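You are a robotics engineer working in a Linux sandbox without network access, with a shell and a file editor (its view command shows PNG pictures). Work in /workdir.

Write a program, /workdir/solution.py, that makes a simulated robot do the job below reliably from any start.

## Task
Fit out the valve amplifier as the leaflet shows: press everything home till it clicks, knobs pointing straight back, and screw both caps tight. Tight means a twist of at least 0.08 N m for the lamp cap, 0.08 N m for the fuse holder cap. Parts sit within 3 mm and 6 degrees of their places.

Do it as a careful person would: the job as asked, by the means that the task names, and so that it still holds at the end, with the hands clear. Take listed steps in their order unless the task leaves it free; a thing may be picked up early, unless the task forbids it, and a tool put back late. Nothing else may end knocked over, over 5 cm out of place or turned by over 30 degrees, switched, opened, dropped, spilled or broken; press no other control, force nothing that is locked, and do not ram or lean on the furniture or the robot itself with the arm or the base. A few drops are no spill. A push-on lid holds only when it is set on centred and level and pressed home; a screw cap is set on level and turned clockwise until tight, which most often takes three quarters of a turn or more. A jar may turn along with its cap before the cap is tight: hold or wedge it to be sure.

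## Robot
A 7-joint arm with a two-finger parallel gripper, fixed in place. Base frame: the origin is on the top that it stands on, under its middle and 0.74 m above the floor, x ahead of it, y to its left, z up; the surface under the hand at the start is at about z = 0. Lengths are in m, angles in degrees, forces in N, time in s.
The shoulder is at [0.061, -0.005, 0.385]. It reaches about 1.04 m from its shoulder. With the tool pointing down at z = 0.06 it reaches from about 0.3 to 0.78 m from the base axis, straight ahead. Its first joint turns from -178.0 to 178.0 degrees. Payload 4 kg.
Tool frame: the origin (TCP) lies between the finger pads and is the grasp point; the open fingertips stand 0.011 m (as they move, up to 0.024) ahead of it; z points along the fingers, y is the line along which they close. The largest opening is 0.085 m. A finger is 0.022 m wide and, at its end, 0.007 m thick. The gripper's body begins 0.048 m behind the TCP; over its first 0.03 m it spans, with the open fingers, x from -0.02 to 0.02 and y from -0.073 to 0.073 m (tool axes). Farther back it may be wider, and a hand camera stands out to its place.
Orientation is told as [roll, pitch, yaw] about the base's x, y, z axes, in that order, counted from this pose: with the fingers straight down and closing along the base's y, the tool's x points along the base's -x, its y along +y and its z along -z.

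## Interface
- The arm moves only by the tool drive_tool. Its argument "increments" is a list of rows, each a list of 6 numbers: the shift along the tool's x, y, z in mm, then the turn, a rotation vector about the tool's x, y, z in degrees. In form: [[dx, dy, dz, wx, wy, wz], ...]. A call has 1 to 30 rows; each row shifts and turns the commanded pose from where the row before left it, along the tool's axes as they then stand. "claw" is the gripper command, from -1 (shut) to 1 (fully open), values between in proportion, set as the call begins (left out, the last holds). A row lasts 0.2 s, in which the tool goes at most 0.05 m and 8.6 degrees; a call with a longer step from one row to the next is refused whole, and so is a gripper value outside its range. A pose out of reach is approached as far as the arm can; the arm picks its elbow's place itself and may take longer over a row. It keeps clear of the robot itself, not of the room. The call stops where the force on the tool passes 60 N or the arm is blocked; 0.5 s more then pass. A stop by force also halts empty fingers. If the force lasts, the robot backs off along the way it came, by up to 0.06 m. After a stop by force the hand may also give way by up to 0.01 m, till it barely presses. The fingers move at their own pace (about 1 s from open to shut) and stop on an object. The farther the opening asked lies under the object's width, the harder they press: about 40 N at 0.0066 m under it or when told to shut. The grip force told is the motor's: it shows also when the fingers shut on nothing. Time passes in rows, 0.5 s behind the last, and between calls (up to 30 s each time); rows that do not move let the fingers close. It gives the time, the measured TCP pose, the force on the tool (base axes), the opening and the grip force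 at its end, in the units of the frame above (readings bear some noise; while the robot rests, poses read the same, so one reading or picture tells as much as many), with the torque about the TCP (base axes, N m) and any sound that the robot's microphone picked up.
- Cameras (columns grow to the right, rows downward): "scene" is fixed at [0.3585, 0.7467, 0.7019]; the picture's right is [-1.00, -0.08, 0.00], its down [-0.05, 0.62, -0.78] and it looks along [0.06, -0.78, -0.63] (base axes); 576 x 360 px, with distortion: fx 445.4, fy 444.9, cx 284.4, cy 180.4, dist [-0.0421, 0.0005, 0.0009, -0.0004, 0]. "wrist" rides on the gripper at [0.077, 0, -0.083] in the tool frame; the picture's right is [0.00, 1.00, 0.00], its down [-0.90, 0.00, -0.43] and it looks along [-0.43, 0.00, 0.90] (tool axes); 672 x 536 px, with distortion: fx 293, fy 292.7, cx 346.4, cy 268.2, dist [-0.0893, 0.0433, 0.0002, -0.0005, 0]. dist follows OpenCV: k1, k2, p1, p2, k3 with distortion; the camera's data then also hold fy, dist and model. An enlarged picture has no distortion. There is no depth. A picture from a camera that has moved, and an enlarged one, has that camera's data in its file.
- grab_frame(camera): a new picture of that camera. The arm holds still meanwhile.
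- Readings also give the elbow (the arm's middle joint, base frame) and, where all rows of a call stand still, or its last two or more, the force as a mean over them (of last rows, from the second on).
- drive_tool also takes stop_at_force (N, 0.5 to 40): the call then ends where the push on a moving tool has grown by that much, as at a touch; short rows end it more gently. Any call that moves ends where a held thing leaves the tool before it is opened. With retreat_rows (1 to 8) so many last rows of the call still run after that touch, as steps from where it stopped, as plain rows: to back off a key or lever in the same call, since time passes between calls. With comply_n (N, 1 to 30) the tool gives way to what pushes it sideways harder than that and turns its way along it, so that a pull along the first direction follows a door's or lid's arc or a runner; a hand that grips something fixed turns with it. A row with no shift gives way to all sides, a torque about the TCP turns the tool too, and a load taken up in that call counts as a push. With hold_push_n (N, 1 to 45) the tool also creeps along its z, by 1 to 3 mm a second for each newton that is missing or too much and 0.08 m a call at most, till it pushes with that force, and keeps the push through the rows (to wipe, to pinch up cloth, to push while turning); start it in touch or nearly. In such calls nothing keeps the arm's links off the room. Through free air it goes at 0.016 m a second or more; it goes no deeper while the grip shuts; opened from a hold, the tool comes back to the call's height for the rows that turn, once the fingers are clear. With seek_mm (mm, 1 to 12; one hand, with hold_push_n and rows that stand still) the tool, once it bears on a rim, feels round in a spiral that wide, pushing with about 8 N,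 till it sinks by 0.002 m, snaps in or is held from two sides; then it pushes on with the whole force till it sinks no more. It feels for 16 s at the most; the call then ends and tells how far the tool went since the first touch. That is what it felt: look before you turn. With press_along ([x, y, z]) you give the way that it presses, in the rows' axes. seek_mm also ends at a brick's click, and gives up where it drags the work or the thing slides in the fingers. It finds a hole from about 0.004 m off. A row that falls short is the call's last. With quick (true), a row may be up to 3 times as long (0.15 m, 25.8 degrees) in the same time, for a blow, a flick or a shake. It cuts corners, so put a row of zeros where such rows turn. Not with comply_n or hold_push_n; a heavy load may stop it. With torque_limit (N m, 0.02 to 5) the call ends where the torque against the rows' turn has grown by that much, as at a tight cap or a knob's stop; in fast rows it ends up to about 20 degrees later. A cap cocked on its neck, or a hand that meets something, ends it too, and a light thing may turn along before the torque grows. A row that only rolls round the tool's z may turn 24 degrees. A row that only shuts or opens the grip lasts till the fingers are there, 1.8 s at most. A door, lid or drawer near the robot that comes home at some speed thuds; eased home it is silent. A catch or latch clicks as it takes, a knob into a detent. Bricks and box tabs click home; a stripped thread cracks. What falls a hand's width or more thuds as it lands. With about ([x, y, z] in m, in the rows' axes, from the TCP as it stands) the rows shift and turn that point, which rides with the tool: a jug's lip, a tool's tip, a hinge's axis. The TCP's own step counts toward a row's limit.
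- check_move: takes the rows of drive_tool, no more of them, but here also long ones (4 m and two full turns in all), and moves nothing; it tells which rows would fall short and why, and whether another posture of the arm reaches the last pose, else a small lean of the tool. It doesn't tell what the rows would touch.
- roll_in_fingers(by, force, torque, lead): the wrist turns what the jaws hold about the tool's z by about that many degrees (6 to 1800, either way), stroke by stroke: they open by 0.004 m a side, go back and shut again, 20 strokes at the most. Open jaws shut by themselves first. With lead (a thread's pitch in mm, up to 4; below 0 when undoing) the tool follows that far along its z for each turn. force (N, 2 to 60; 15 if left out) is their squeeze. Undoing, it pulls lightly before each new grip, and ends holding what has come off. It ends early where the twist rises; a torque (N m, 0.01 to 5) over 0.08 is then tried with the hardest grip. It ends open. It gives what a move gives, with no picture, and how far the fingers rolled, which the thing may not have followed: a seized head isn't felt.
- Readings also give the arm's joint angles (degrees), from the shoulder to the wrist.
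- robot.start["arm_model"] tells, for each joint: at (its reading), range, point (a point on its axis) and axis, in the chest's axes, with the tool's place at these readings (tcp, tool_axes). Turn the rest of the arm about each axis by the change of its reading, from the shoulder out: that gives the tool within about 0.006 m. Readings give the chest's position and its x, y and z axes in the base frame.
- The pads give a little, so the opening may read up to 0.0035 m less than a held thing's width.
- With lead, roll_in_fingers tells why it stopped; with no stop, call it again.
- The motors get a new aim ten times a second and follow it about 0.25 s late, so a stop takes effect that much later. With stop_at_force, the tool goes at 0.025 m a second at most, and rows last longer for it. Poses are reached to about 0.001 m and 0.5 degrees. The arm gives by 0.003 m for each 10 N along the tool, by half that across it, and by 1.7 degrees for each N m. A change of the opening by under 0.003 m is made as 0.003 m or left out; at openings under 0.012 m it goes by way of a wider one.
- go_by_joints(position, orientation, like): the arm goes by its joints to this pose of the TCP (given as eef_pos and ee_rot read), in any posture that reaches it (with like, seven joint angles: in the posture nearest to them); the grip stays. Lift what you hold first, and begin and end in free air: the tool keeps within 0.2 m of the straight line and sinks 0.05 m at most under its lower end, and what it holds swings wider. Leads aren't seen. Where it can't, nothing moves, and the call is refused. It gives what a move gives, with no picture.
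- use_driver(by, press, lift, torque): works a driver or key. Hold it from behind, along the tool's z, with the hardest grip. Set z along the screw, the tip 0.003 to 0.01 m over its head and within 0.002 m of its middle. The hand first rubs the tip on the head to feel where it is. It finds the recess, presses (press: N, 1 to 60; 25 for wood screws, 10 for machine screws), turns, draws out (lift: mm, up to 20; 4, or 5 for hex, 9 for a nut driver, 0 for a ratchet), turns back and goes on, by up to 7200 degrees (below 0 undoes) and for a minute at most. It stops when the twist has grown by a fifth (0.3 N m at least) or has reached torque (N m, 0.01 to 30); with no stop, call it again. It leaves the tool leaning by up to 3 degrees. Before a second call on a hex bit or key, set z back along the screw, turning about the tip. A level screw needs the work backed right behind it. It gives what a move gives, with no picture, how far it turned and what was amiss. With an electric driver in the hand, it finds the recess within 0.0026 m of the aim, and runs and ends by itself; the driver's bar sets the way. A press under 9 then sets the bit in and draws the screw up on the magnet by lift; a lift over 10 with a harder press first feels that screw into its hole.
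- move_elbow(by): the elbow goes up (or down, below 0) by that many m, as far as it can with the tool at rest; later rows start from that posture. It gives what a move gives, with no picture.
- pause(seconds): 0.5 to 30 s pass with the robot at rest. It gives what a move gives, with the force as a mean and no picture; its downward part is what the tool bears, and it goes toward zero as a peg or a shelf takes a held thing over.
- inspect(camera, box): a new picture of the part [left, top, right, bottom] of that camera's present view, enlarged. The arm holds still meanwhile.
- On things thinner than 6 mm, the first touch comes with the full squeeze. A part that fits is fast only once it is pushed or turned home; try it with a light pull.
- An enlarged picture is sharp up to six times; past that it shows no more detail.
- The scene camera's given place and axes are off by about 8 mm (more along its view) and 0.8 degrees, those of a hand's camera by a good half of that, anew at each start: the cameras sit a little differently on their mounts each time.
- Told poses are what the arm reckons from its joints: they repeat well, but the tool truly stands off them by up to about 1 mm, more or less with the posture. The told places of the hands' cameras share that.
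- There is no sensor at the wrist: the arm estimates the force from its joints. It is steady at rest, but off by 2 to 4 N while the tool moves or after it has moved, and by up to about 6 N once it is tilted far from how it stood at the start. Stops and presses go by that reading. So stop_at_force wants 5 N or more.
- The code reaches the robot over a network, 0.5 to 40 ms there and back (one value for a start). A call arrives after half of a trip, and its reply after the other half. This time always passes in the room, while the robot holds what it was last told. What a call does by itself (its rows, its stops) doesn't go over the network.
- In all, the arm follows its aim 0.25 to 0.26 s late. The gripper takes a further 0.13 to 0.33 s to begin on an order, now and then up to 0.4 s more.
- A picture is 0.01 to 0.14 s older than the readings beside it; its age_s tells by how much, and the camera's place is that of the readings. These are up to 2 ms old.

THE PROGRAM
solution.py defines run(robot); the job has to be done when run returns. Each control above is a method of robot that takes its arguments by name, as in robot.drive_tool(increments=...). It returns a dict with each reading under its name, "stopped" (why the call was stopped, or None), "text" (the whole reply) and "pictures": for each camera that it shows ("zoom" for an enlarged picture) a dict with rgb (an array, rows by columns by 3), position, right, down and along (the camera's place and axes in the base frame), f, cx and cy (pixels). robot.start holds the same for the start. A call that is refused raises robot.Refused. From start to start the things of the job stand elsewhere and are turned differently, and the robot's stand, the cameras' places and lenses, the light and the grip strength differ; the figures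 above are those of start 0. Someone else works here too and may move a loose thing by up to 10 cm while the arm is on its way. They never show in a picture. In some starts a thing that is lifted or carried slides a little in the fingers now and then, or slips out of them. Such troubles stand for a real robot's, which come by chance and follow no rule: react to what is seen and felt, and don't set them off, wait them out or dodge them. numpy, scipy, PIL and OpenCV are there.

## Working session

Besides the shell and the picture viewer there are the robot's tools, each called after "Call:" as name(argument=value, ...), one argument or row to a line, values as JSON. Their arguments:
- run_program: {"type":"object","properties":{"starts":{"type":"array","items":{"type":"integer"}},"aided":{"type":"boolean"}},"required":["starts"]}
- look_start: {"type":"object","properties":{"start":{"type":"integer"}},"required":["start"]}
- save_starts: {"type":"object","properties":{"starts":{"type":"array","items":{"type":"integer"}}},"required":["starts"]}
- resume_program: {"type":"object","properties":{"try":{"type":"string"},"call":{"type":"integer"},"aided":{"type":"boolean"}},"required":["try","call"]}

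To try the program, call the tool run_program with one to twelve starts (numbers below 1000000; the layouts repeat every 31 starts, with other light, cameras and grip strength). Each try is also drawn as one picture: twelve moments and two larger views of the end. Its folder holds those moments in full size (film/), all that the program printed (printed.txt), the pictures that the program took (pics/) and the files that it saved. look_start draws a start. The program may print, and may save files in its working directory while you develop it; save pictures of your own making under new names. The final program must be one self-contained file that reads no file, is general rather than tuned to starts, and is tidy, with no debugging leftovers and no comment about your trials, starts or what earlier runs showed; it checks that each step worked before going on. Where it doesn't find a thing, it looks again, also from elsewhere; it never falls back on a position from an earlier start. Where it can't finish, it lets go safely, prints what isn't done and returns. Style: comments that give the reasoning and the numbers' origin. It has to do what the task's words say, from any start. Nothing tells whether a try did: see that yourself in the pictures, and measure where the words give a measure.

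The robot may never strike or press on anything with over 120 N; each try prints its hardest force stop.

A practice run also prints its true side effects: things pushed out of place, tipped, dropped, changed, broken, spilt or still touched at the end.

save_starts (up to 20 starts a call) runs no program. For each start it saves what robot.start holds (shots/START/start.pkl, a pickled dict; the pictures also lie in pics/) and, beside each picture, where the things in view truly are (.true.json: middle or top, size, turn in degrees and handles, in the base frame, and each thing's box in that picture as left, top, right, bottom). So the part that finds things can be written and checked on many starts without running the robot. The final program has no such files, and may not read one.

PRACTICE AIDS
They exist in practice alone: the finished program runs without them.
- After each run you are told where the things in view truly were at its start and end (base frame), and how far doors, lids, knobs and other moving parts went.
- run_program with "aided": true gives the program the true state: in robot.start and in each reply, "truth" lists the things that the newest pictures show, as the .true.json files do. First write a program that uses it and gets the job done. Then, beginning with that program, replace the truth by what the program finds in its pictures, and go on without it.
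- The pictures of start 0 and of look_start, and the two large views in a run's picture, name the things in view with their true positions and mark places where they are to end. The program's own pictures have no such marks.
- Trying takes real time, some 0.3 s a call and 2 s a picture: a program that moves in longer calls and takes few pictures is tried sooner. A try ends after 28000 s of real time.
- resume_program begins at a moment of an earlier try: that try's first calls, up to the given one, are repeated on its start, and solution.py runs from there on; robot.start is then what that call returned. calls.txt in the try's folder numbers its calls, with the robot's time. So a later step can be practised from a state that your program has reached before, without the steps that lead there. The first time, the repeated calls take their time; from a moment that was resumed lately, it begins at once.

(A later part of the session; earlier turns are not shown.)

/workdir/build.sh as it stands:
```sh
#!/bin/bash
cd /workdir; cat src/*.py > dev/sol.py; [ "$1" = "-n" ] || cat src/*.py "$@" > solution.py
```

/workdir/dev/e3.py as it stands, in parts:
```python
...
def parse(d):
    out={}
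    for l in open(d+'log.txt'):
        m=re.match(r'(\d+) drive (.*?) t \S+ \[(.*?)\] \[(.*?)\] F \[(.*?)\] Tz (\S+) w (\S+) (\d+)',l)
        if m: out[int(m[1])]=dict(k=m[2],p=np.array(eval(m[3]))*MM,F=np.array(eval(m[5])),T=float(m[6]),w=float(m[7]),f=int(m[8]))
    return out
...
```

```bash
cd /workdir; ./build.sh dev/dev.py; python3 -c "import ast;ast.parse(open('solution.py').read())"; cat src/57_finding.py src/60_motion.py
```

```text
# --------------------------------------------------------------------------------------
# Finding parts
# --------------------------------------------------------------------------------------

UPSIDE_DOWN = about(Y, 180.0)


def end_for_end(kind, pose):
    return pose @ Pose([0, 0, kind.length * MM], UPSIDE_DOWN)


def part_edges(kind, others):
    """The `edges` function of fit_edges for a part. What known things hide is worked out once.
    A picture in which the cloth hides most of the part is of no use."""
    in_view = {}

    def edges(picture, pose):
        if picture not in in_view:
            points, tangents = kind.edges(pose.local(picture.pose.pos))
            shown = in_sight([kind.opaque(pose)] + others, pose.place(points), picture.pose.pos)
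            in_view[picture] = points[shown], tangents[shown]
        points, tangents = in_view[picture]
        bare = ~picture.veiled(pose.place(points))
        bare &= bare.sum() > 0.4 * len(bare)
        return points[bare], tangents[bare]
    return edges


def tint_share(pictures, kind, pose, others):
    """How far the faces that the pictures show have the kind's colours (0 to 1). Shiny faces
    mirror the bench where they are seen at a slant, so those count for little."""
    points, normals, bands = (column[::5] for column in kind.skin)
    points, normals, bands = pose.place(points), normals @ pose.rot.T, bands[:, 0]
    found, total = np.zeros((2, len(kind.bands)))
    for picture in pictures:
        px, facing = picture.project(points), dot(normals, unit(picture.pose.pos - points))
        use = np.flatnonzero((facing > 0.2) & (bands >= 0) & picture.shows(px) & ~picture.veiled(points))
        if len(use):
            use = use[in_sight([kind.shape(pose)] + others, points[use], picture.pose.pos)]
            tints = sample(picture.tints, px[use]) / 255
            for band, (tint, _, _) in enumerate(kind.bands):
                weight = facing[use] ** 3 * (bands[use] == band)
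                found[band] += weight @ tints[:, tint]
                total[band] += weight.sum()
    weight = np.sqrt(total)
    return float(np.sqrt(found / np.maximum(total, 1e-9)) @ weight / max(weight.sum(), 1e-9)) ** 2


@dataclass
class Sighting:
    part: Part
    edges: float  # the share of its edges that the pictures show
    tints: float  # the share of its faces that have the right colour

    @property
    def score(self):
        return self.edges * self.tints

    @property
    def certainty(self):
        """Edges count for more than colours, since a shield may mirror its colour away."""
        return self.edges * max(self.tints, 0) ** 0.25

    @property
    def sure(self):
        """Whether a part is where it was expected. Fits to empty sockets reach about 0.35."""
        return self.certainty > 0.42


def fit_part(pictures, kind, pose, others, shift=2.0, rise=0.3, lean=0.5, swing=5.0):
    """Fits a part to pictures, from a pose whose place is known to about `shift` and `rise` (mm)
    and whose slope and yaw are known to about `lean` and `swing`."""
    part = Part(kind, pose)
    across = unit(np.cross(UP, pose.axis)) if part.lying else X
    axes = np.array([across * lean, UP * swing if part.lying else Y * lean])

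    def moved(x):
        return pose.turned(turn(x[3:] @ axes), part.middle).shifted(x[:3] * MM)

    x, support = fit_edges(pictures, lambda x, picture: (moved(x), picture.pose), part_edges(kind, others),
                           [shift, shift, rise, 1, 1], (3 * shift, 1, 0.6, 0.6), search=True)
    return Sighting(Part(kind, moved(x)), support, tint_share(pictures, kind, moved(x), others))


def fit_either_way(pictures, kind, pose, bench, others, thorough=False):
    """Fits a part from a rough pose, with either end as its top. If thorough, one that lies is also
    tried slid along its axis, where a fit is most easily caught, and propped up on something (mm)."""
    fits, starts = [], [(0, 0), (-4, 0), (4, 0), (0, 5), (0, 11)]
    for (slide, lift), way in itertools.product(starts if thorough and Part(kind, pose).lying else starts[:1],
                                                (pose, end_for_end(kind, pose))):
        way = way.shifted((slide * pose.axis + lift * UP) * MM)
        rough = fit_part(pictures, kind, way, [], shift=2.5, rise=1 + lift / 5, lean=3 + lift / 2, swing=8).part
        if rough.lying:
            way = rough.pose if lift else bench.lay_down(kind, rough.middle, bearing(rough.pose.axis))
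            fits.append(fit_part(pictures, kind, way, others, shift=1, rise=0.7, lean=3, swing=3))
            fits[-1].edges -= 0.03 * bool(lift)  # the plainer account wins a tie
        else:
            fits.append(fit_part(pictures, kind, way, others))
    return max(fits, key=lambda fit: fit.score)


def hole_shown(pictures, kind, pose, others):
    """Above 0 if the end that should have the hole looks so, below 0 if it is plain and dark."""
    radius, height = kind.hole
    rim, tangents = ring(0, 0, height, radius, kind.spacing / 2)
    face = pose.place(ring(0, 0, height, (radius + kind.radius) / 2, kind.spacing / 2)[0])
    outward, evidence = pose.axis * (1 if height else -1), 0.0
    for picture in pictures:
        facing, px = unit(picture.pose.pos - face.mean(0)) @ outward, picture.project(face)
        shown = in_sight(others, face, picture.pose.pos) & picture.shows(px)
        if facing > 0.2 and shown.mean() > 0.4:
            dark = picture.calibration.darkness(sample(picture.rgb, px[shown])).mean()
            support = fit_edges([picture], lambda x, picture: (pose.shifted(x * MM), picture.pose),
                                lambda *_: (rim, tangents), [1, 1, 1], (3, 0.6, 0.6), search=True)[1]
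            evidence += facing * shown.mean() * (0.3 - dark * (1 - support))
    return evidence


def fit_held(picture, load, grip_height, others):
    """Fits a part to a picture of it in the hand. Between the pads it can only slide, mostly
    along its axis, and swivel about the line along which they close. Its radius shows to about
    0.12 mm, which leaves the camera's distance that much in doubt."""
    pose = picture.tool @ load.pose
    closing, pivot = picture.tool.rot[:, 1], pose.place([0, 0, grip_height])
    axes = np.array([pose.axis, np.cross(closing, pose.axis), closing])
    doubt = (Part(load.kind, pose).middle - picture.pose.pos) * 0.12 / load.kind.radius

    def state(x, picture):
        return (pose.turned(turn(x[3] * closing), pivot).shifted(x[:3] @ axes * MM),
                picture.pose.shifted(x[4] * doubt))

    x, support = fit_edges([picture], state, part_edges(load.kind, others), [3, 1, 0.25, 3, 1],
                           (8, 0.8, 0.5, 0.4), search=True)
    pose = state(x, picture)[0]
    return Sighting(Part(load.kind, pose), support, tint_share([picture], load.kind, pose, others))


def along_pointer(picture, pose):
    """A knob's pose turned so that x lies along its white line; None if none is seen.
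    The line runs up the side and across the top. On the top it shows its own direction, whatever
    the error in the knob's place. But the top may be lost in glare when the line faces the camera."""
    light, eye = picture.tone().mean(-1), unit(pose.local(picture.pose.pos))

    def contrast(lines, across):
        """How much lighter it is just inside both long sides of lines 1.6 mm wide than outside."""
        points = lines[:, None] + np.array([-1.05, -0.55, 0.55, 1.05])[:, None, None] * across[:, None, None]
        seen = sample(light, picture.project(pose.place(points * MM)))
        return np.sqrt(np.maximum(seen[:, [1, 2]] - seen[:, [0, 3]], 0)).mean(-1).prod(-1)

    def on_top(angles, asides):
        across = heading(angles + 90)
        starts = asides[:, None] * across + UP * (KNOB.length + 0.3)
        return contrast(starts[:, None] + np.arange(2.5, 8.3, 0.25)[:, None] * heading(angles)[:, None], across)

    angles = bearing(eye) + np.arange(-25, 25, 0.2)
    scores = contrast(10.5 * heading(angles)[:, None] + np.outer(np.arange(5, 16, 0.5), UP), heading(angles + 90))
    # Highlights on the flutes score up to 2.1, the line 2.6 or more.
    if scores.max() < 2.3 or abs(angles[scores.argmax()] - bearing(eye)) > 15 or eye[2] > 0.85:
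        angles, asides = grid(np.arange(0, 360, 3), np.arange(-1.2, 1.3, 0.15))
        rough = angles[on_top(angles, asides).argmax()]
        angles, asides = grid(rough + np.arange(-12, 12.1, 0.3), np.arange(-1.6, 1.61, 0.04))
        scores = on_top(angles, asides)
        if scores.max() < 0.35 or eye[2] < 0.3:
            return None
    return pose @ Pose(rot=about(UP, angles[scores > 0.9 * scores.max()].mean()))


def sharpest(pictures, point):
    """The pictures that show a point, the most detailed first."""
    return sorted((p for p in pictures if p.shows(p.project(point))), key=lambda p: p.pixel_size(point))


class TintMap:
    """The tints over a plan of the bench, as the mean of all pictures in which nothing known is
    in the way. A thing shows sharply only in the layer at its own height."""
    STEP = 6 * MM

    def __init__(self, pictures, plan, bench):
        self.pictures, self.plan, self.bench = pictures, plan, bench
        self.ground = bench.ground(np.dstack([plan.xy, 0 * plan.xy[..., 0]]))
        # A fixture's body hides only what is lower. All else that is known is left out altogether.
        bodies = bench.slabs()[1:]
        known = [solid.corners() for solid in bench.things() if isinstance(solid, Rod)]
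        known += [leaflet_solid(bench.leaflet, 2).corners()] if bench.leaflet else []
        self.covers = []  # for each pixel, the height below which it shows nothing of use
        for picture in pictures:
            cover = np.full(picture.open.shape, -1, np.float32)
            for box in sorted(bodies, key=lambda box: box.top):
                cover[picture.covered([box.corners()], 0) > 0] = box.top
            cover[picture.covered(known + [ROBOT_STAND[0].corners()], MM) > 0] = 1
            self.covers.append(cover)
        self.layer = functools.cache(self.layer)

    def layer(self, level):
        """Tints (0 to 1) this many steps above the ground, and how many pictures show each cell."""
        points = np.dstack([self.plan.xy, self.ground + level * self.STEP])
        total, views = 0, 0
        for picture, cover in zip(self.pictures, self.covers):
            px = picture.project(points)
            seen = picture.shows(px) & (sample(cover, px) < points[..., 2] + MM)
            total, views = total + sample(picture.tints, px) * (seen / 255)[..., None], views + seen
        return (total / np.maximum(views, min(1.5, len(self.pictures)))[..., None]).astype(np.float32), views

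    def foreign(self, level, breadth):
        """Cells of the bare bench where all pictures show something unknown, at least so broad.
        Deep shade on wood looks like rust."""
        tints, views = self.layer(level)
        cells = ((tints[..., WOOD] + tints[..., RUST] < 0.2) & (views > 1)
                 & (self.ground < self.bench.level + MM))
        disc = cv2.getStructuringElement(cv2.MORPH_ELLIPSE, (int(breadth / self.plan.cell) | 1,) * 2)
        return cv2.morphologyEx(cells.astype(np.uint8), cv2.MORPH_OPEN, disc)

    def bare(self):
        """The squares in which nothing but the bench top is seen."""
        wood = (self.layer(0)[0][..., WOOD] > 0.6) & (self.ground < self.bench.level + MM)
        squares, hits = np.unique(np.round(self.plan.xy[wood] / SQUARE), axis=0, return_counts=True)
        return set(map(tuple, squares[hits > 0.85 * (SQUARE / self.plan.cell) ** 2]))

    def mean_at(self, points, weights, tint):
        """For each cell, the weighted mean of a tint at these offsets from it."""
        half = int(np.abs(points[:, :2]).max() / self.plan.cell) + 1
        column, row = np.round(points[:, :2] / self.plan.cell).astype(int).T + half
        levels, mean = np.round(points[:, 2] / self.STEP).astype(int), 0
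        for level in np.unique(levels):
            kernel = np.zeros((2 * half + 1,) * 2, np.float32)
            np.add.at(kernel, (row, column), weights * (levels == level) / weights.sum())
            mean = mean + cv2.filter2D(self.layer(level)[0][..., tint], -1, kernel,
                                       borderType=cv2.BORDER_CONSTANT)
        return mean

    def match(self, kind, pose):
        """For each cell, how much it looks like the part in this pose: the right tints on the
        faces that look up, and no grey in a ring around them."""
        points, facing, bands = pose.place(kind.skin[0]), kind.skin[1] @ pose.rot[2], kind.skin[2][:, 0]
        uppermost = points[:, 2] > Part(kind, pose).middle[2]
        shares = [self.mean_at(points[use], facing[use] ** 2, tint)
                  for band, (tint, _, _) in enumerate(kind.bands)
                  if (use := (bands == band) & (facing > 0.5) & uppermost).any()]
        if not shares:
            return np.zeros_like(self.ground)
        rim = np.abs(facing) < 0.3
        around = (points + 4 * MM * kind.skin[1] @ pose.rot.T)[rim & uppermost | rim & Part(kind, pose).lying]
        return np.prod(np.abs(shares), 0) ** (1 / len(shares)) - 0.7 * self.mean_at(around, np.ones(len(around)), GREY)

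    def candidates(self, kind, most):
        """Rough poses at the likeliest places for a part: lying, upright or upside down."""
        lying = [Pose([0, 0, kind.radius * MM], about(UP, yaw) @ about(Y, 90.0))
                 @ Pose([0, 0, -kind.length / 2 * MM]) for yaw in np.arange(0, 360, 12.0)]
        found, cluttered = [], cv2.dilate(self.foreign(1, 0.04), np.ones((7, 7)))
        for poses, count in ((lying, most), ([Pose(), end_for_end(kind, Pose())], most // 2)):
            scores = np.array([self.match(kind, pose) for pose in poses])
            best = scores.max(0) * (1 - 0.4 * cluttered)  # plugs in the cable case look like valves
            low = self.ground < self.bench.level + 0.06  # nothing gets onto a transformer
            cells = self.plan.peaks(low * scores.max(0) - 0.12, kind.radius * MM, 4 * count)
            for cell in sorted(cells, key=lambda cell: -best[cell])[:count]:
                pose = poses[scores[:, cell[0], cell[1]].argmax()]
                found.append((pose.shifted([*self.plan.xy[cell], self.ground[cell]]), best[cell]))
        return found

    def sightings(self, kind, most=5):
        """The candidates for a part after fitting them either way round, best first."""
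        others, found = self.bench.things(), []
        for pose, match in self.candidates(kind, most):
            pictures = sharpest(self.pictures, Part(kind, pose).middle)[:6]
            found.append(fit_either_way(pictures, kind, pose, self.bench, others))
            found[-1].tints *= match
        return sorted(found, key=lambda s: -s.score)


class Clutter:
    """A solid for whatever else lies about: the space that looks foreign from all sides, in three
    layers. That covers the cable case. The cloth is a heap besides, which the hand can throw over:
    in stereo it rises from 40 mm at its hem to 130 mm, at about 45 degrees."""
    LAYERS = ((1, 12 * MM), (3, 26 * MM), (5, 45 * MM))  # TintMap level, and top
    HEM, PEAK = 58 * MM, 140 * MM  # the heap's height 12 mm inside the hem, and its greatest
    BEYOND = np.array([0, 0, 0, 0.2])  # how far each layer, and the heap, may go on past the plan

    def __init__(self, tint_map):
        self.plan, self.level, layers = tint_map.plan, tint_map.bench.level, []
        for level, _ in self.LAYERS:
            layers.append(tint_map.foreign(level, 9 * MM) * (layers[-1] if layers else 1))
        patches = cv2.connectedComponents(layers[-1])[1]
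        cloth = np.bincount(patches.ravel(), tint_map.layer(3)[0][..., CLOTH].ravel() - 0.4) > 0
        heap = np.zeros_like(layers[-1])
        if cloth[1:].any():  # folds hide parts of it, hence the hull; the layers tell its hem better
            cv2.fillConvexPoly(heap, cv2.convexHull(cv2.findNonZero(layers[-1] * cloth[patches])), 1)
            heap = cv2.erode(cv2.dilate(heap, np.ones((9, 9))), np.ones((21, 21)))
        layers.append(heap)
        aside = [cv2.distanceTransform(1 - cells, cv2.DIST_L2, 5) - cv2.distanceTransform(cells, cv2.DIST_L2, 5)
                 for cells in layers]
        self.aside = np.minimum(np.dstack(aside) * np.float32(self.plan.cell), 0.3)

    def distance(self, points):
        index = self.plan.index(points)
        inside = np.clip(index, 0, self.plan.count - 1)
        beyond = norm(index - inside)[..., None] * self.plan.cell - self.BEYOND
        *layers, hem = np.moveaxis(np.maximum(sample(self.aside, inside), np.where(beyond > 0, beyond, -1)), -1, 0)
        height = points[..., 2] - self.level
        heap = np.maximum(outside(hem, height - self.PEAK), (hem + height - self.HEM) / np.sqrt(2))
        return functools.reduce(np.minimum, [outside(aside, height - top)
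                                             for aside, (_, top) in zip(layers, self.LAYERS)], heap)


# --------------------------------------------------------------------------------------
# Getting about, and looking
# --------------------------------------------------------------------------------------

TRAVEL_GAP = 14 * MM  # fast rows cut corners by some millimetres
# Heights (mm) that are kept above whatever is known: carried parts go low, since they may slip,
# but over a shield on the tray; looks stay over the valves in the rack, known yet or not.
CARRY_FLOOR, LOOK_FLOOR = 62, 100
HIGH_UP = 0.36  # of the TCP: the whole hand is then above the leaflet


def stacked(poses):
    return Pose(np.concatenate([p.pos.reshape(-1, 3) for p in poses]),
                np.concatenate([p.rot.reshape(-1, 3, 3) for p in poses]))


def straight_way(start, goal, step=0.01):
    rows = max(norm(goal.pos - start.pos) / step, norm(rotvec_of(start.rot.T @ goal.rot)) / 7, 1)
    return start.toward(goal, np.linspace(0, 1, int(np.ceil(rows)) + 1)[1:])


def joint_way(q_start, q_goal):
    """Tool poses, a row apart, that all joints turning evenly would give."""
    fine = tool_pose(np.linspace(q_start, q_goal, 61))
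    turned = norm(rotvec_of(np.swapaxes(fine.rot[:-1], 1, 2) @ fine.rot[1:]))
    rows = 60 * max(norm(np.diff(fine.pos, axis=0)).max() / 0.042, turned.max() / 7.5)
    return tool_pose(np.linspace(q_start, q_goal, int(rows) + 2)[1:])


class Mover:
    """Moves the hand, and what it holds, through free air."""

    def __init__(self, arm, bench):
        self.arm, self.bench = arm, bench
        self.load = None  # the part in the hand; its pose is in the tool's frame

    def balls(self):
        hand = hand_balls(round(self.arm.width, 3))
        if self.load is None:
            return hand
        load = self.load.kind.balls.copy()
        load[..., :3] = self.load.pose.place(load[..., :3])
        return np.concatenate([hand, load])

    def gaps(self, poses, floor=0):
        solids = self.bench.solids() + self.bench.clutter + [self.bench.all_below(floor)]
        return clearance(solids, poses, self.balls(), 2 * TRAVEL_GAP)

    def travel(self, goal, q_goal=None, floor=CARRY_FLOOR):
        """Goes to a pose, in the nearest posture or else in the handiest. An arm that has wound
        itself into a joint's stop is set afresh, high above everything, and tries again from there."""
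        arm = self.arm
        for q in (posture(goal, arm.joints)[0] if q_goal is None else q_goal, posture(goal)[0]):
            if self.cross_over(goal, q, floor):
                return
        self.rise(HIGH_UP)
        side = bearing(arm.tool.pos + goal.pos - 2 * SHOULDER)
        high = Pose([*(SHOULDER + 0.4 * heading(side))[:2], HIGH_UP], about(UP, side + 180) @ POINTING_DOWN)
        if not self.cross_over(high, posture(high)[0], floor) and arm.tool.pos[2] > HIGH_UP - 0.1:
            arm.set_posture(high, posture(high)[0])
        if not self.cross_over(goal, posture(goal)[0], floor):
            raise Trouble("the arm did not arrive")

    def find_way(self, goal, q_goal, floor):
        """The lowest way that is clear, as the pose to go up to, the poses across, and the pose and
        posture to come down from; or None. Either end rises only as far as it can."""
        arm = self.arm
        first, last = (arm.tool, arm.joints), (goal, q_goal)
        widest, way = TRAVEL_GAP / 4, None
        for height in np.arange(min(arm.tool.pos[2], goal.pos[2]), 0.55, 0.03):
            first = self.perch(arm.tool, arm.joints, height) or first
            last = self.perch(goal, q_goal, height) or last
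            across = joint_way(first[1], last[1])
            if (gap := self.gaps(across, floor).min()) > widest + MM:
                widest, way = gap, (first[0], across, *last)
            if widest > TRAVEL_GAP - MM:
                break
        return way

    def cross_over(self, goal, q_goal, floor):
        """Goes up, across and down. Tells whether it arrived."""
        arm = self.arm
        if not (np.isfinite(posture(goal)[1]) and (way := self.find_way(goal, q_goal, floor))):
            return False
        lifted, across, above, q_above = way
        self.drive([*straight_way(arm.tool, lifted, 0.03), *across[:-1], above])
        # Under rows the elbow and the wrist drift; go_by_joints puts them back.
        if np.abs(arm.joints - q_above).max() > 20 or not arm.is_at(above):
            sink = TRAVEL_GAP - self.gaps(joint_way(arm.joints, q_above)).min()
            if sink > 0 and (higher := self.perch(goal, q_goal, above.pos[2] + sink + 0.02)):
                self.rise(arm.tool.pos[2] + sink + 0.02)
                above, q_above = higher
            arm.set_posture(above, q_above)
        if arm.is_at(above) and not (norm(above.pos - goal.pos) < 1e-6 and arm.is_at(goal)):
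            self.drive(list(straight_way(arm.tool, goal, 0.03)))
        return arm.is_at(goal)

    def perch(self, pose, q, height):
        """A pose over this one and at least this high, with a clear, straight way between the two,
        and its posture; or None. The wrist must not come too near the shoulder, so a leaning tool
        is righted, or drawn outward, as far as need be."""
        rise, righting = max(height - pose.pos[2], 0), rotvec_of(least_turn(pose.axis, -UP))
        outward = unit((pose.pos - WRIST_TO_TCP * pose.axis - SHOULDER) * [1, 1, 0])
        for out, share in itertools.product((0, 0.4, 0.8), (0, 0.3, 0.6, 1)):
            over = Pose(pose.pos + rise * UP + out * min(rise, 0.2) * outward, turn(share * righting) @ pose.rot)
            way = straight_way(pose, over, 0.03)
            q_way, costs = posture(way, q)
            if np.isfinite(costs).all() and np.abs(np.diff([q, *q_way], axis=0)).max() < 60:
                gaps = self.gaps(stacked([pose, way]))
                if gaps.min() > min(gaps[0], TRAVEL_GAP) - 2 * MM:
                    return over, q_way[-1]
        return None

    def drive(self, poses):
        if "force" in (self.arm.follow(poses) or ""):
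            raise Trouble("the hand met something on its way", self.arm.tool.pos)

    def rise(self, height=0.16):
        """Goes up till the TCP is at least this high."""
        arm = self.arm
        if arm.tool.pos[2] < height:
            over = self.perch(arm.tool, arm.joints, height)
            arm.glide(over[0] if over else arm.tool.shifted(UP * (height - arm.tool.pos[2])), 0.02)

    def look(self, point, distance, directions, spins=range(0, 360, 15), dips=(-24, -14, -4)):
        """Brings the camera to the handiest of the given directions from a point, aimed at it.
        `spins` turn the camera about its line of sight. `dips` put the point that many degrees
        below the picture's middle; the fingers begin at +12."""
        directions = unit(np.reshape(directions, (-1, 3)))
        which, spin, dip = grid(range(len(directions)), spins, dips)
        away = directions[which.astype(int)]
        camera = Pose(point + distance * away, frame_along(away) @ about(UP, spin)
                      @ POINTING_DOWN @ about(UP, 90.0) @ about(X, dip))
        tools = camera @ self.arm.calibration.mount.inverse()
        q, cost = posture(tools, self.arm.joints)
        cost = cost + np.where(self.gaps(tools, LOOK_FLOOR) < TRAVEL_GAP + 2 * MM, np.inf, 0)
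        best = cost.argmin()
        if not np.isfinite(cost[best]):
            raise Trouble("no place to look from")
        self.travel(tools[best], q[best], LOOK_FLOOR)
        self.arm.call("pause", seconds=0.5)  # a picture is older than its readings


def slanted(slant, bearings):
    """Unit vectors that lean from the upright toward these bearings."""
    slant = np.radians(slant)
    return np.sin(slant) * heading(np.asarray(bearings, float)) + np.cos(slant) * UP
```

```bash
cd /workdir; cat src/65_grips.py
```

```text
# --------------------------------------------------------------------------------------
# Choosing how to hold a part
# --------------------------------------------------------------------------------------

SPINS = np.arange(0, 360, 15.0)  # of the hand about a part's axis
PAD_HALF, PAD_DEPTH = 11, 28     # mm of a finger's pad that are used
LEAST_MARGIN = 2 * MM            # between a part and each open finger
LEAST_GAP = 0.8 * MM             # between the hand and anything else
AWKWARD = 20.0                   # the cost of a move that is worth avoiding; an easy one costs 1 to 5


@dataclass
class Grips:
    """Ways to hold a kind of part: the tool's pose in the part's frame before any spin about its
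    axis, the width held, and a cost that is 0 for a perfectly firm and sure grip."""
    pose: Pose
    width: np.ndarray
    cost: np.ndarray

    def __getitem__(self, index):
        return Grips(self.pose[index], self.width[index], self.cost[index])

    def tools(self, pose):
        """Tool poses (grip, spin) on a part at this pose."""
        return (pose @ Pose(rot=about(UP, SPINS)))[None] @ self.pose[:, None]

    @property
    def tilt(self):
        return angle_between(self.pose.axis, -UP)


@functools.cache
def side_grips(kind):
    """Grips across the part's width. The hand tilts about the line along which the fingers close:
    at 0 it comes over the part's top, at 90 from the side."""
    step = np.clip(kind.radius / 3.5, 1.2, 4)
    tilts = np.r_[0, np.outer((1, -1), [8, 15, 22, 30, 37, 45, 52, 60, 68, *range(75, 180, 15)]).ravel()]
    tilt, out, up = grid(tilts, step * np.arange(-6, 7),
                         np.arange(0, kind.length + 8, max(step, kind.length / 16)))
    rot, tip = POINTING_DOWN @ about(Y, tilt), np.stack([out, 0 * out, up], -1)
    # How far each point of the part's axis lies inside the pad's outline.
    heights = np.arange(0.25, kind.length, 0.5)
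    across, _, ahead = np.moveaxis((np.outer(heights, UP) - tip[:, None]) @ rot, -1, 0)
    inset = np.minimum(PAD_HALF - np.abs(across), -ahead)
    radii = kind.firm_radius_at(heights)
    half = np.sqrt(np.maximum(radii ** 2 - np.minimum(inset + 0.7, 0) ** 2, 0)).max(1)
    touching = (inset > 0.8) & (-ahead < PAD_DEPTH) & (radii > half[:, None] - 0.45)
    contact, deepest = 0.5 * touching.sum(1), np.where(touching, inset, 0).max(1)
    off_middle = np.abs((touching @ heights) / np.maximum(touching.sum(1), 1) / kind.length - 0.55)
    cost = (2.5 * np.maximum(0, 1 - contact / min(1.3 * kind.radius + 3, 16)) ** 2
            + 2 * np.maximum(0, 1 - deepest / min(kind.radius, 7)) ** 2 + 1.5 * off_middle)
    width = np.round(2 * half) * MM
    grips = Grips(Pose(tip * MM, rot) @ Pose(-np.outer(tip_reach(width), UP)), width, cost)
    grips = grips[(contact >= 2.5) & (half > kind.radius - 2.3)]  # never by the pins
    # The part's far end must not meet the knuckles.
    return grips[hand_gaps(kind.solids(Pose()), grips.pose, grips.width + 5 * MM, MM) > 0]


@functools.cache
def end_grips(kind):
    """Grips from end to end, for a part that lies too close to other things to be taken by its sides.
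    The fingers may stand off its middle and skewed to it, as long as both ends stay on the pads."""
    aside, skew, flip, spin, depth = grid((0, -2, 2, -4, 4, -6, 6), (0, -7, 7, -13, 13), (0, 180),
                                          (0, SPINS[1] / 2), (0.35, 0.6))
    off = np.abs(aside) + kind.length / 2 * np.abs(np.sin(np.radians(skew)))
    width = np.full(len(aside), kind.length * MM)
    pose = (Pose([0, 0, kind.length / 2 * MM], about(UP, spin) @ about(X, 90.0) @ about(UP, skew + flip))
            @ Pose(np.stack([aside * MM, 0 * aside, depth * kind.radius * MM - tip_reach(width)], -1)))
    cost = 30 / kind.radius - 1 + off / 6 - depth  # a slim part's round end slips off its pad
    return Grips(pose, width, cost)[(off < PAD_HALF - 2) & (width < FULLY_OPEN - 3 * MM)]


def saddles(part):
    """Tool poses at which the tips of the half-open fingers rest astride a lying part, and their
    opening. Leaning sideways by more than a little would roll the part out from under them."""
    kind = part.kind
    width = round(1.2 * kind.radius) * MM
    share, pitch, roll, flip = grid((0.35, 0.5, 0.65), (0, -15, 15), (0, -7, 7), (0, 180))
    over = (np.sqrt(kind.radius ** 2 - (width / 2 / MM) ** 2) + PAD_HALF * np.abs(np.sin(np.radians(pitch)))) * MM
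    crest = Pose(part.pose.place(np.outer(share, UP) * kind.length * MM),
                 about(UP, bearing(part.pose.axis) + flip) @ about(X, roll))
    return crest @ Pose(np.outer(over, UP), POINTING_DOWN @ about(Y, pitch)) @ Pose(-UP * tip_reach(width)), width


def hand_gaps(solids, tools, widths, enough, hopeless=0.0):
    gaps = np.zeros(len(tools))
    for width in np.unique(widths.round(3)):
        use = widths.round(3) == width
        gaps[use] = clearance(solids, tools[use], hand_balls(min(width, FULLY_OPEN)), enough, hopeless)
    return gaps


def tilt_cost(tilt):
    """A hand that comes from above presses best and leaves the part straightest."""
    return (tilt / 40) ** 2


def askew(tools):
    """How far from level the line is along which the fingers close."""
    return np.abs(angle_between(tools.rot[..., 1], UP) - 90)


@dataclass
class Goal:
    """Where to let go of a part."""
    pose: Pose
    cost: float = 0.0
    seat: Seat = None  # the hole or shaft that it goes into or onto, if any

    @property
    def keyed(self):
        """Whether the part's turn about its own axis matters."""
        return self.seat is not None and self.seat.kind is KNOB


@dataclass
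class Transfer:
    part: Part
    grip: Pose  # the tool in the part's frame
    width: float
    goals: list
    cost: float
    drag: np.ndarray = None  # the shift, if the part is dragged instead of lifted


class Planner:
    def __init__(self, bench):
        self.bench = bench
        self.failed = []  # tool poses at which a grasp went wrong
        self.detours = 0  # moves made for the present seat that did not end there

    def rate(self, tools, widths, *without, margin=LEAST_MARGIN):
        """The cost of having the hand at these poses (any array shape), open and shut."""
        bench, shape = self.bench, tools.pos.shape[:-1]
        tools, widths = stacked([tools]), np.broadcast_to(widths, shape).ravel()
        cost = np.where(tools.axis[:, 2] < -0.3, 0.0, np.inf)  # at most 72 degrees from upright
        solids = bench.solids(*without)
        slabs = [s for s in solids if isinstance(s, Box) and s.top < tools.pos[:, 2].min() - 5 * MM]
        others = [s for s in solids if s not in slabs]

        def add(costs):
            use = np.flatnonzero(np.isfinite(cost))
            if len(use):
                cost[use] += costs(tools[use], widths[use])

        def nearness(solids, opened, ample, weight, least=LEAST_GAP):
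            def costs(tools, widths):
                gaps = hand_gaps(solids, tools, widths + opened, ample, least)
                return np.where(gaps < least, np.inf, weight * np.minimum(1 - gaps / ample, 3) ** 2)
            return costs

        add(nearness(slabs, 0, 3 * MM, 1))
        add(nearness(others, 2 * margin, 7 * MM, 3))
        for over in (0, 0.045):  # the hand comes from above
            add(lambda tools, _: posture(tools.shifted(UP * over))[1] / 2)
        add(nearness(others, 0, 2 * MM, 0))
        # Clutter is known only roughly, and rather too large, so some overlap merely costs.
        add(nearness(bench.clutter, 2 * margin, 6 * MM, 1, least=-18 * MM))
        for pose in self.failed:
            alike = (norm(tools.pos - pose.pos) < 12 * MM) & (dot(tools.rot, pose.rot).sum(-1) > 2.85)
            cost += 3 * alike
        return cost.reshape(shape)

    def placings(self, grips, goal, *without):
        """Tool poses (grip, spin) that bring a part to a goal, and their costs."""
        tools = grips.tools(goal.pose)
        return tools, (self.rate(tools, grips.width[:, None], *without) + goal.cost
                       + tilt_cost(angle_between(tools.axis, -UP)) + (askew(tools) / 10) ** 2)

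    def transfer(self, part, goals, grips, limit, ignoring=None):
        """The cheapest way to take a part to one of the goals, or None if all cost over the limit."""
        if not goals or not self.liftable(part, ignoring):
            return None
        floor = grips.cost + min(goal.cost for goal in goals)
        if all(Part(part.kind, goal.pose).upright for goal in goals):
            floor = floor + tilt_cost(grips.tilt)
        best, order, size = None, np.argsort(floor), 400 if part.lying else 60
        for first in range(0, len(order), size):
            if floor[order[first]] > limit - 0.8:
                break
            batch, least = grips[order[first:first + size]], floor[order[first:first + size]]
            picks = batch.tools(part.pose)
            pick, sound = np.full(picks.pos.shape[:2], np.inf), askew(picks) < 36
            if sound.any():
                pick[sound] = self.rate(picks[sound], (batch.width[:, None] + 0 * SPINS)[sound], part, ignoring)
            pick += (askew(picks) / 20) ** 2 + tilt_cost(1.5 * np.maximum(angle_between(picks.axis, -UP) - 40, 0))
            for goal in goals:
                use = np.flatnonzero(pick.min(1) + least < limit)
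                use = use[np.argsort((pick.min(1) + least)[use])[:60]]
                if len(use):
                    place = self.placings(batch[use], goal, part, ignoring)[1]
                    total = (pick[use] + batch.cost[use, None]
                             + (place if goal.keyed else place.min(1, keepdims=True)))
                    grip, spin = np.unravel_index(total.argmin(), total.shape)
                    if total[grip, spin] < limit:
                        limit = total[grip, spin]
                        best = Transfer(part, part.pose.inverse() @ picks[use[grip], spin],
                                        batch.width[use[grip]], goals, limit)
        return best

    def liftable(self, part, ignoring):
        """Whether no other part lies over this one."""
        others = [solid for other in self.bench.parts if other not in (part, ignoring) and other.lying
                  for solid in other.kind.solids(other.pose)]
        gaps = clearance(others, part.pose.shifted(np.outer(np.arange(0, 30, 4) * MM, UP)), part.kind.balls)
        return gaps.min() > min(gaps[0], 0) - 1.5 * MM

    def placing(self, load, width, goals):
        """The best of the goals for the part in the hand, and the tool's pose there."""
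        grip = Grips(load.pose.inverse()[None], np.array([width]), np.zeros(1))
        options = []
        # Fingers that reach deeper than planned touch down first, and the part drops the rest.
        raised = [Goal(goal.pose.shifted(UP * 2.5 * MM), goal.cost + 2) for goal in goals if not goal.seat]
        for goal in goals + raised:
            tools, cost = self.placings(grip, goal)
            spin = 0 if goal.keyed else cost[0].argmin()
            options.append((cost[0, spin], goal, tools[0, spin]))
        cost, goal, tool = min(options, key=lambda option: option[0], default=(np.inf, None, None))
        if not np.isfinite(cost):
            raise Trouble(f"the {load.kind.name} cannot be put there as it is held")
        return goal, tool

    def seat_goals(self, seat):
        """A part that drops into its hole by itself may be let go once a fifth of it is in."""
        heights = [seat.snug if seat.kind in CAPS else seat.home]
        if seat.kind in SLIM:
            heights += list(np.arange(seat.home + 2, seat.mouth - seat.kind.length / 5, 2))
        return [Goal(self.bench.place(seat, z), 0.1 * (z - heights[0]), seat) for z in heights]

    def standing_goals(self, part):
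        """Places to stand a part on. The more slender it is, the better a hole in its store is."""
        kind, bench = part.kind, self.bench
        holes = [seat for seat in STORES if seat.kind is kind and seat.mouth > seat.home
                 and seat.fixture in bench.poses and bench.vacant(seat)]
        return ([goal for seat in holes[:2] for goal in self.seat_goals(seat)[::2]]
                + [Goal(Pose(point), kind.length / kind.radii[0] / 5) for point in self.free_places(part)])

    def lying_goals(self, part):
        """Places to lay a part on, turned so that it is easy to take and stand up afterwards."""
        poses = [self.bench.lay_down(part.kind, point, yaw)
                 for point in self.free_places(part) for yaw in range(0, 360, 30)]
        slanting = Pose([0, 0, 0.6 * part.kind.length * MM], POINTING_DOWN @ about(Y, np.array([45.0, -45.0])))
        grips = Grips(slanting @ Pose([0, 0, -0.033]), np.full(2, 2 * part.kind.radius * MM), np.zeros(2))
        goals = []
        for pose in poses:
            tools = grips.tools(pose)
            cost = self.rate(tools[askew(tools) < 5], grips.width[0], part).min()
            goals.append(Goal(pose, min(cost, 10)))
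        return sorted(goals, key=lambda goal: goal.cost)[:5]

    def free_places(self, part, count=3):
        """Open, level places within easy reach, the nearest to the part first."""
        bench = self.bench
        points = np.array([(*np.multiply(square, SQUARE), bench.level) for square in bench.bare]).reshape(-1, 3)
        room = distance_to(bench.solids(part)[1:] + bench.clutter, points + UP * 6 * MM)
        reach = norm((points - SHOULDER)[:, :2])
        # Keep a hand's breadth from where no bench was seen: that may be its edge.
        inland = (norm(points[:, None] - points) < 2.2 * SQUARE).sum(1) >= 11
        cost = norm(points - part.middle) + 4 * np.maximum(0, 0.07 - room) + 2 * np.abs(reach - 0.42)
        cost[(room < 0.035) | ~inland] = np.inf
        places = []
        while len(places) < count and np.isfinite(cost).any():
            places.append(points[cost.argmin()])
            cost[norm(points - places[-1]) < 0.05] = np.inf
        return places

    def next_transfer(self, seat, limit):
        """The next move toward filling a seat: straight there, or by way of a place where the part
        is easier to take. The latter is charged for the further moves that it needs."""
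        best, parts = None, sorted(self.bench.loose(seat.kind), key=lambda part: not part.upright)
        for part in parts:
            if part.upright or seat.kind is not KNOB:  # else its pointer cannot be seen
                best = self.transfer(part, self.seat_goals(seat), side_grips(part.kind), limit) or best
                limit = best.cost if best else limit
        for part in parts:
            if limit > 4 and (detour := self.detour(part, limit)):
                best, limit = detour, detour.cost
        return best

    def detour(self, part, limit, ignoring=None):
        """The cheapest move to a handier place, or None. The charge grows with each such move made,
        the least for standing a part up, so that the part doesn't go round in circles."""
        best, standing, laying = None, 2.5 + (4 if part.upright else 1.5) * self.detours, 4 + 4 * self.detours
        for goals, grips, charge in ((self.standing_goals, side_grips, standing),
                                     (self.lying_goals, side_grips, laying), (self.lying_goals, end_grips, laying)):
            if limit > charge + 1 and (part.lying or grips is side_grips):
                found = self.transfer(part, goals(part), grips(part.kind), limit - charge, ignoring)
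                if found:
                    found.cost += charge
                    best, limit = found, found.cost
        return self.drag(part, limit, ignoring, laying + 5.5) or best

    def drag(self, part, limit, ignoring, charge, ample=20 * MM):
        """The cheapest way to drag a lying part out of a tight place, or None."""
        bench, bottom = self.bench, part.middle[2] - part.kind.radius * MM
        if not part.lying or limit < charge + 1 or not self.liftable(part, ignoring):
            return None
        walls = [solid for solid in bench.solids(part, ignoring) + bench.clutter
                 if not isinstance(solid, Box) or solid.top > bottom + 2 * MM]
        shifts = heading(np.arange(0, 360, 10))[:, None] * np.arange(0, 0.13, 0.005)[:, None]
        room = clearance(walls, part.pose.shifted(shifts.reshape(-1, 3)), part.kind.balls, ample)
        room = room.reshape(shifts.shape[:2])
        # It must not be pressed against anything or go over an edge, and has to gain room.
        level = np.abs(bench.ground(part.middle + shifts) - bottom) < 3 * MM
        passable = np.minimum.accumulate(level & (room > min(room[0, 0], 0) - MM), 1)
        sideways = norm(np.cross(unit(shifts), part.pose.axis))
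        costs = np.where(passable & (room > room[0, 0] + 8 * MM),
                         charge + 10 * norm(shifts) + 4 * (1 - room / ample) ** 2 + 2 * sideways ** 2, np.inf)
        tools, width = saddles(part)
        best = None
        for k in np.argsort(costs, None)[:15]:
            shift = shifts.reshape(-1, 3)[k]
            if costs.flat[k] < limit:
                way = tools[None].shifted(np.linspace(0, 1, 6)[:, None, None] * shift)
                total = (costs.flat[k] + self.rate(way, width, part, ignoring, margin=0).max(0)
                         + tilt_cost(2 * angle_between(tools.axis, -UP)) + askew(tools) / 7)
                if total.min() < limit:
                    limit = total.min()
                    best = Transfer(part, part.pose.inverse() @ tools[total.argmin()], width, [], limit, shift)
        return best

    def clearing_transfer(self, kind):
        """A move that takes away a neighbour which keeps the hand from a part of this kind."""
        loose = [part for part in self.bench.parts if not part.seat]
        for part in self.bench.loose(kind):
            for other in sorted(loose, key=lambda other: norm(other.middle - part.middle))[1:4]:
                if norm(other.middle - part.middle) < 0.1 and self.detour(part, AWKWARD - 3, other):
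                    if transfer := self.detour(other, AWKWARD):
                        return transfer
        return None

    def stroke(self, part, wanted):
        """The best grip for turning a seated part clockwise by up to `wanted` degrees at a time:
        the tool's pose at the stroke's start, the width held and the stroke's angle."""
        grips = side_grips(part.kind)
        grips = grips[(grips.tilt < 40) & (grips.cost < grips.cost.min() + 0.7)]
        grips = grips[np.argsort(grips.cost + tilt_cost(grips.tilt) / 4)[:250]]
        tools = grips.tools(part.pose)
        cost = self.rate(tools, grips.width[:, None], part) + (grips.cost + tilt_cost(grips.tilt))[:, None]
        q = posture(tools)[0]
        smooth = np.abs(q - np.roll(q, 1, 1)).max(-1) < 45  # no change of posture to the next spin
        worst, options = cost, []
        for steps in range(1, int(wanted / SPINS[1]) + 1):
            worst = np.maximum(worst, np.roll(cost, steps, 1))
            worst[~np.roll(smooth, steps - 1, 1)] = np.inf
            grip, spin = np.unravel_index(worst.argmin(), worst.shape)
            sweep = steps * SPINS[1]
            options.append((worst[grip, spin] + 4 * wanted / sweep, tools[grip, spin], grips.width[grip], sweep))
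        cost, *best = min(options, key=lambda option: option[0])
        if not np.isfinite(cost):
            raise Trouble(f"the hand cannot turn the {part.kind.name}")
        return best
```

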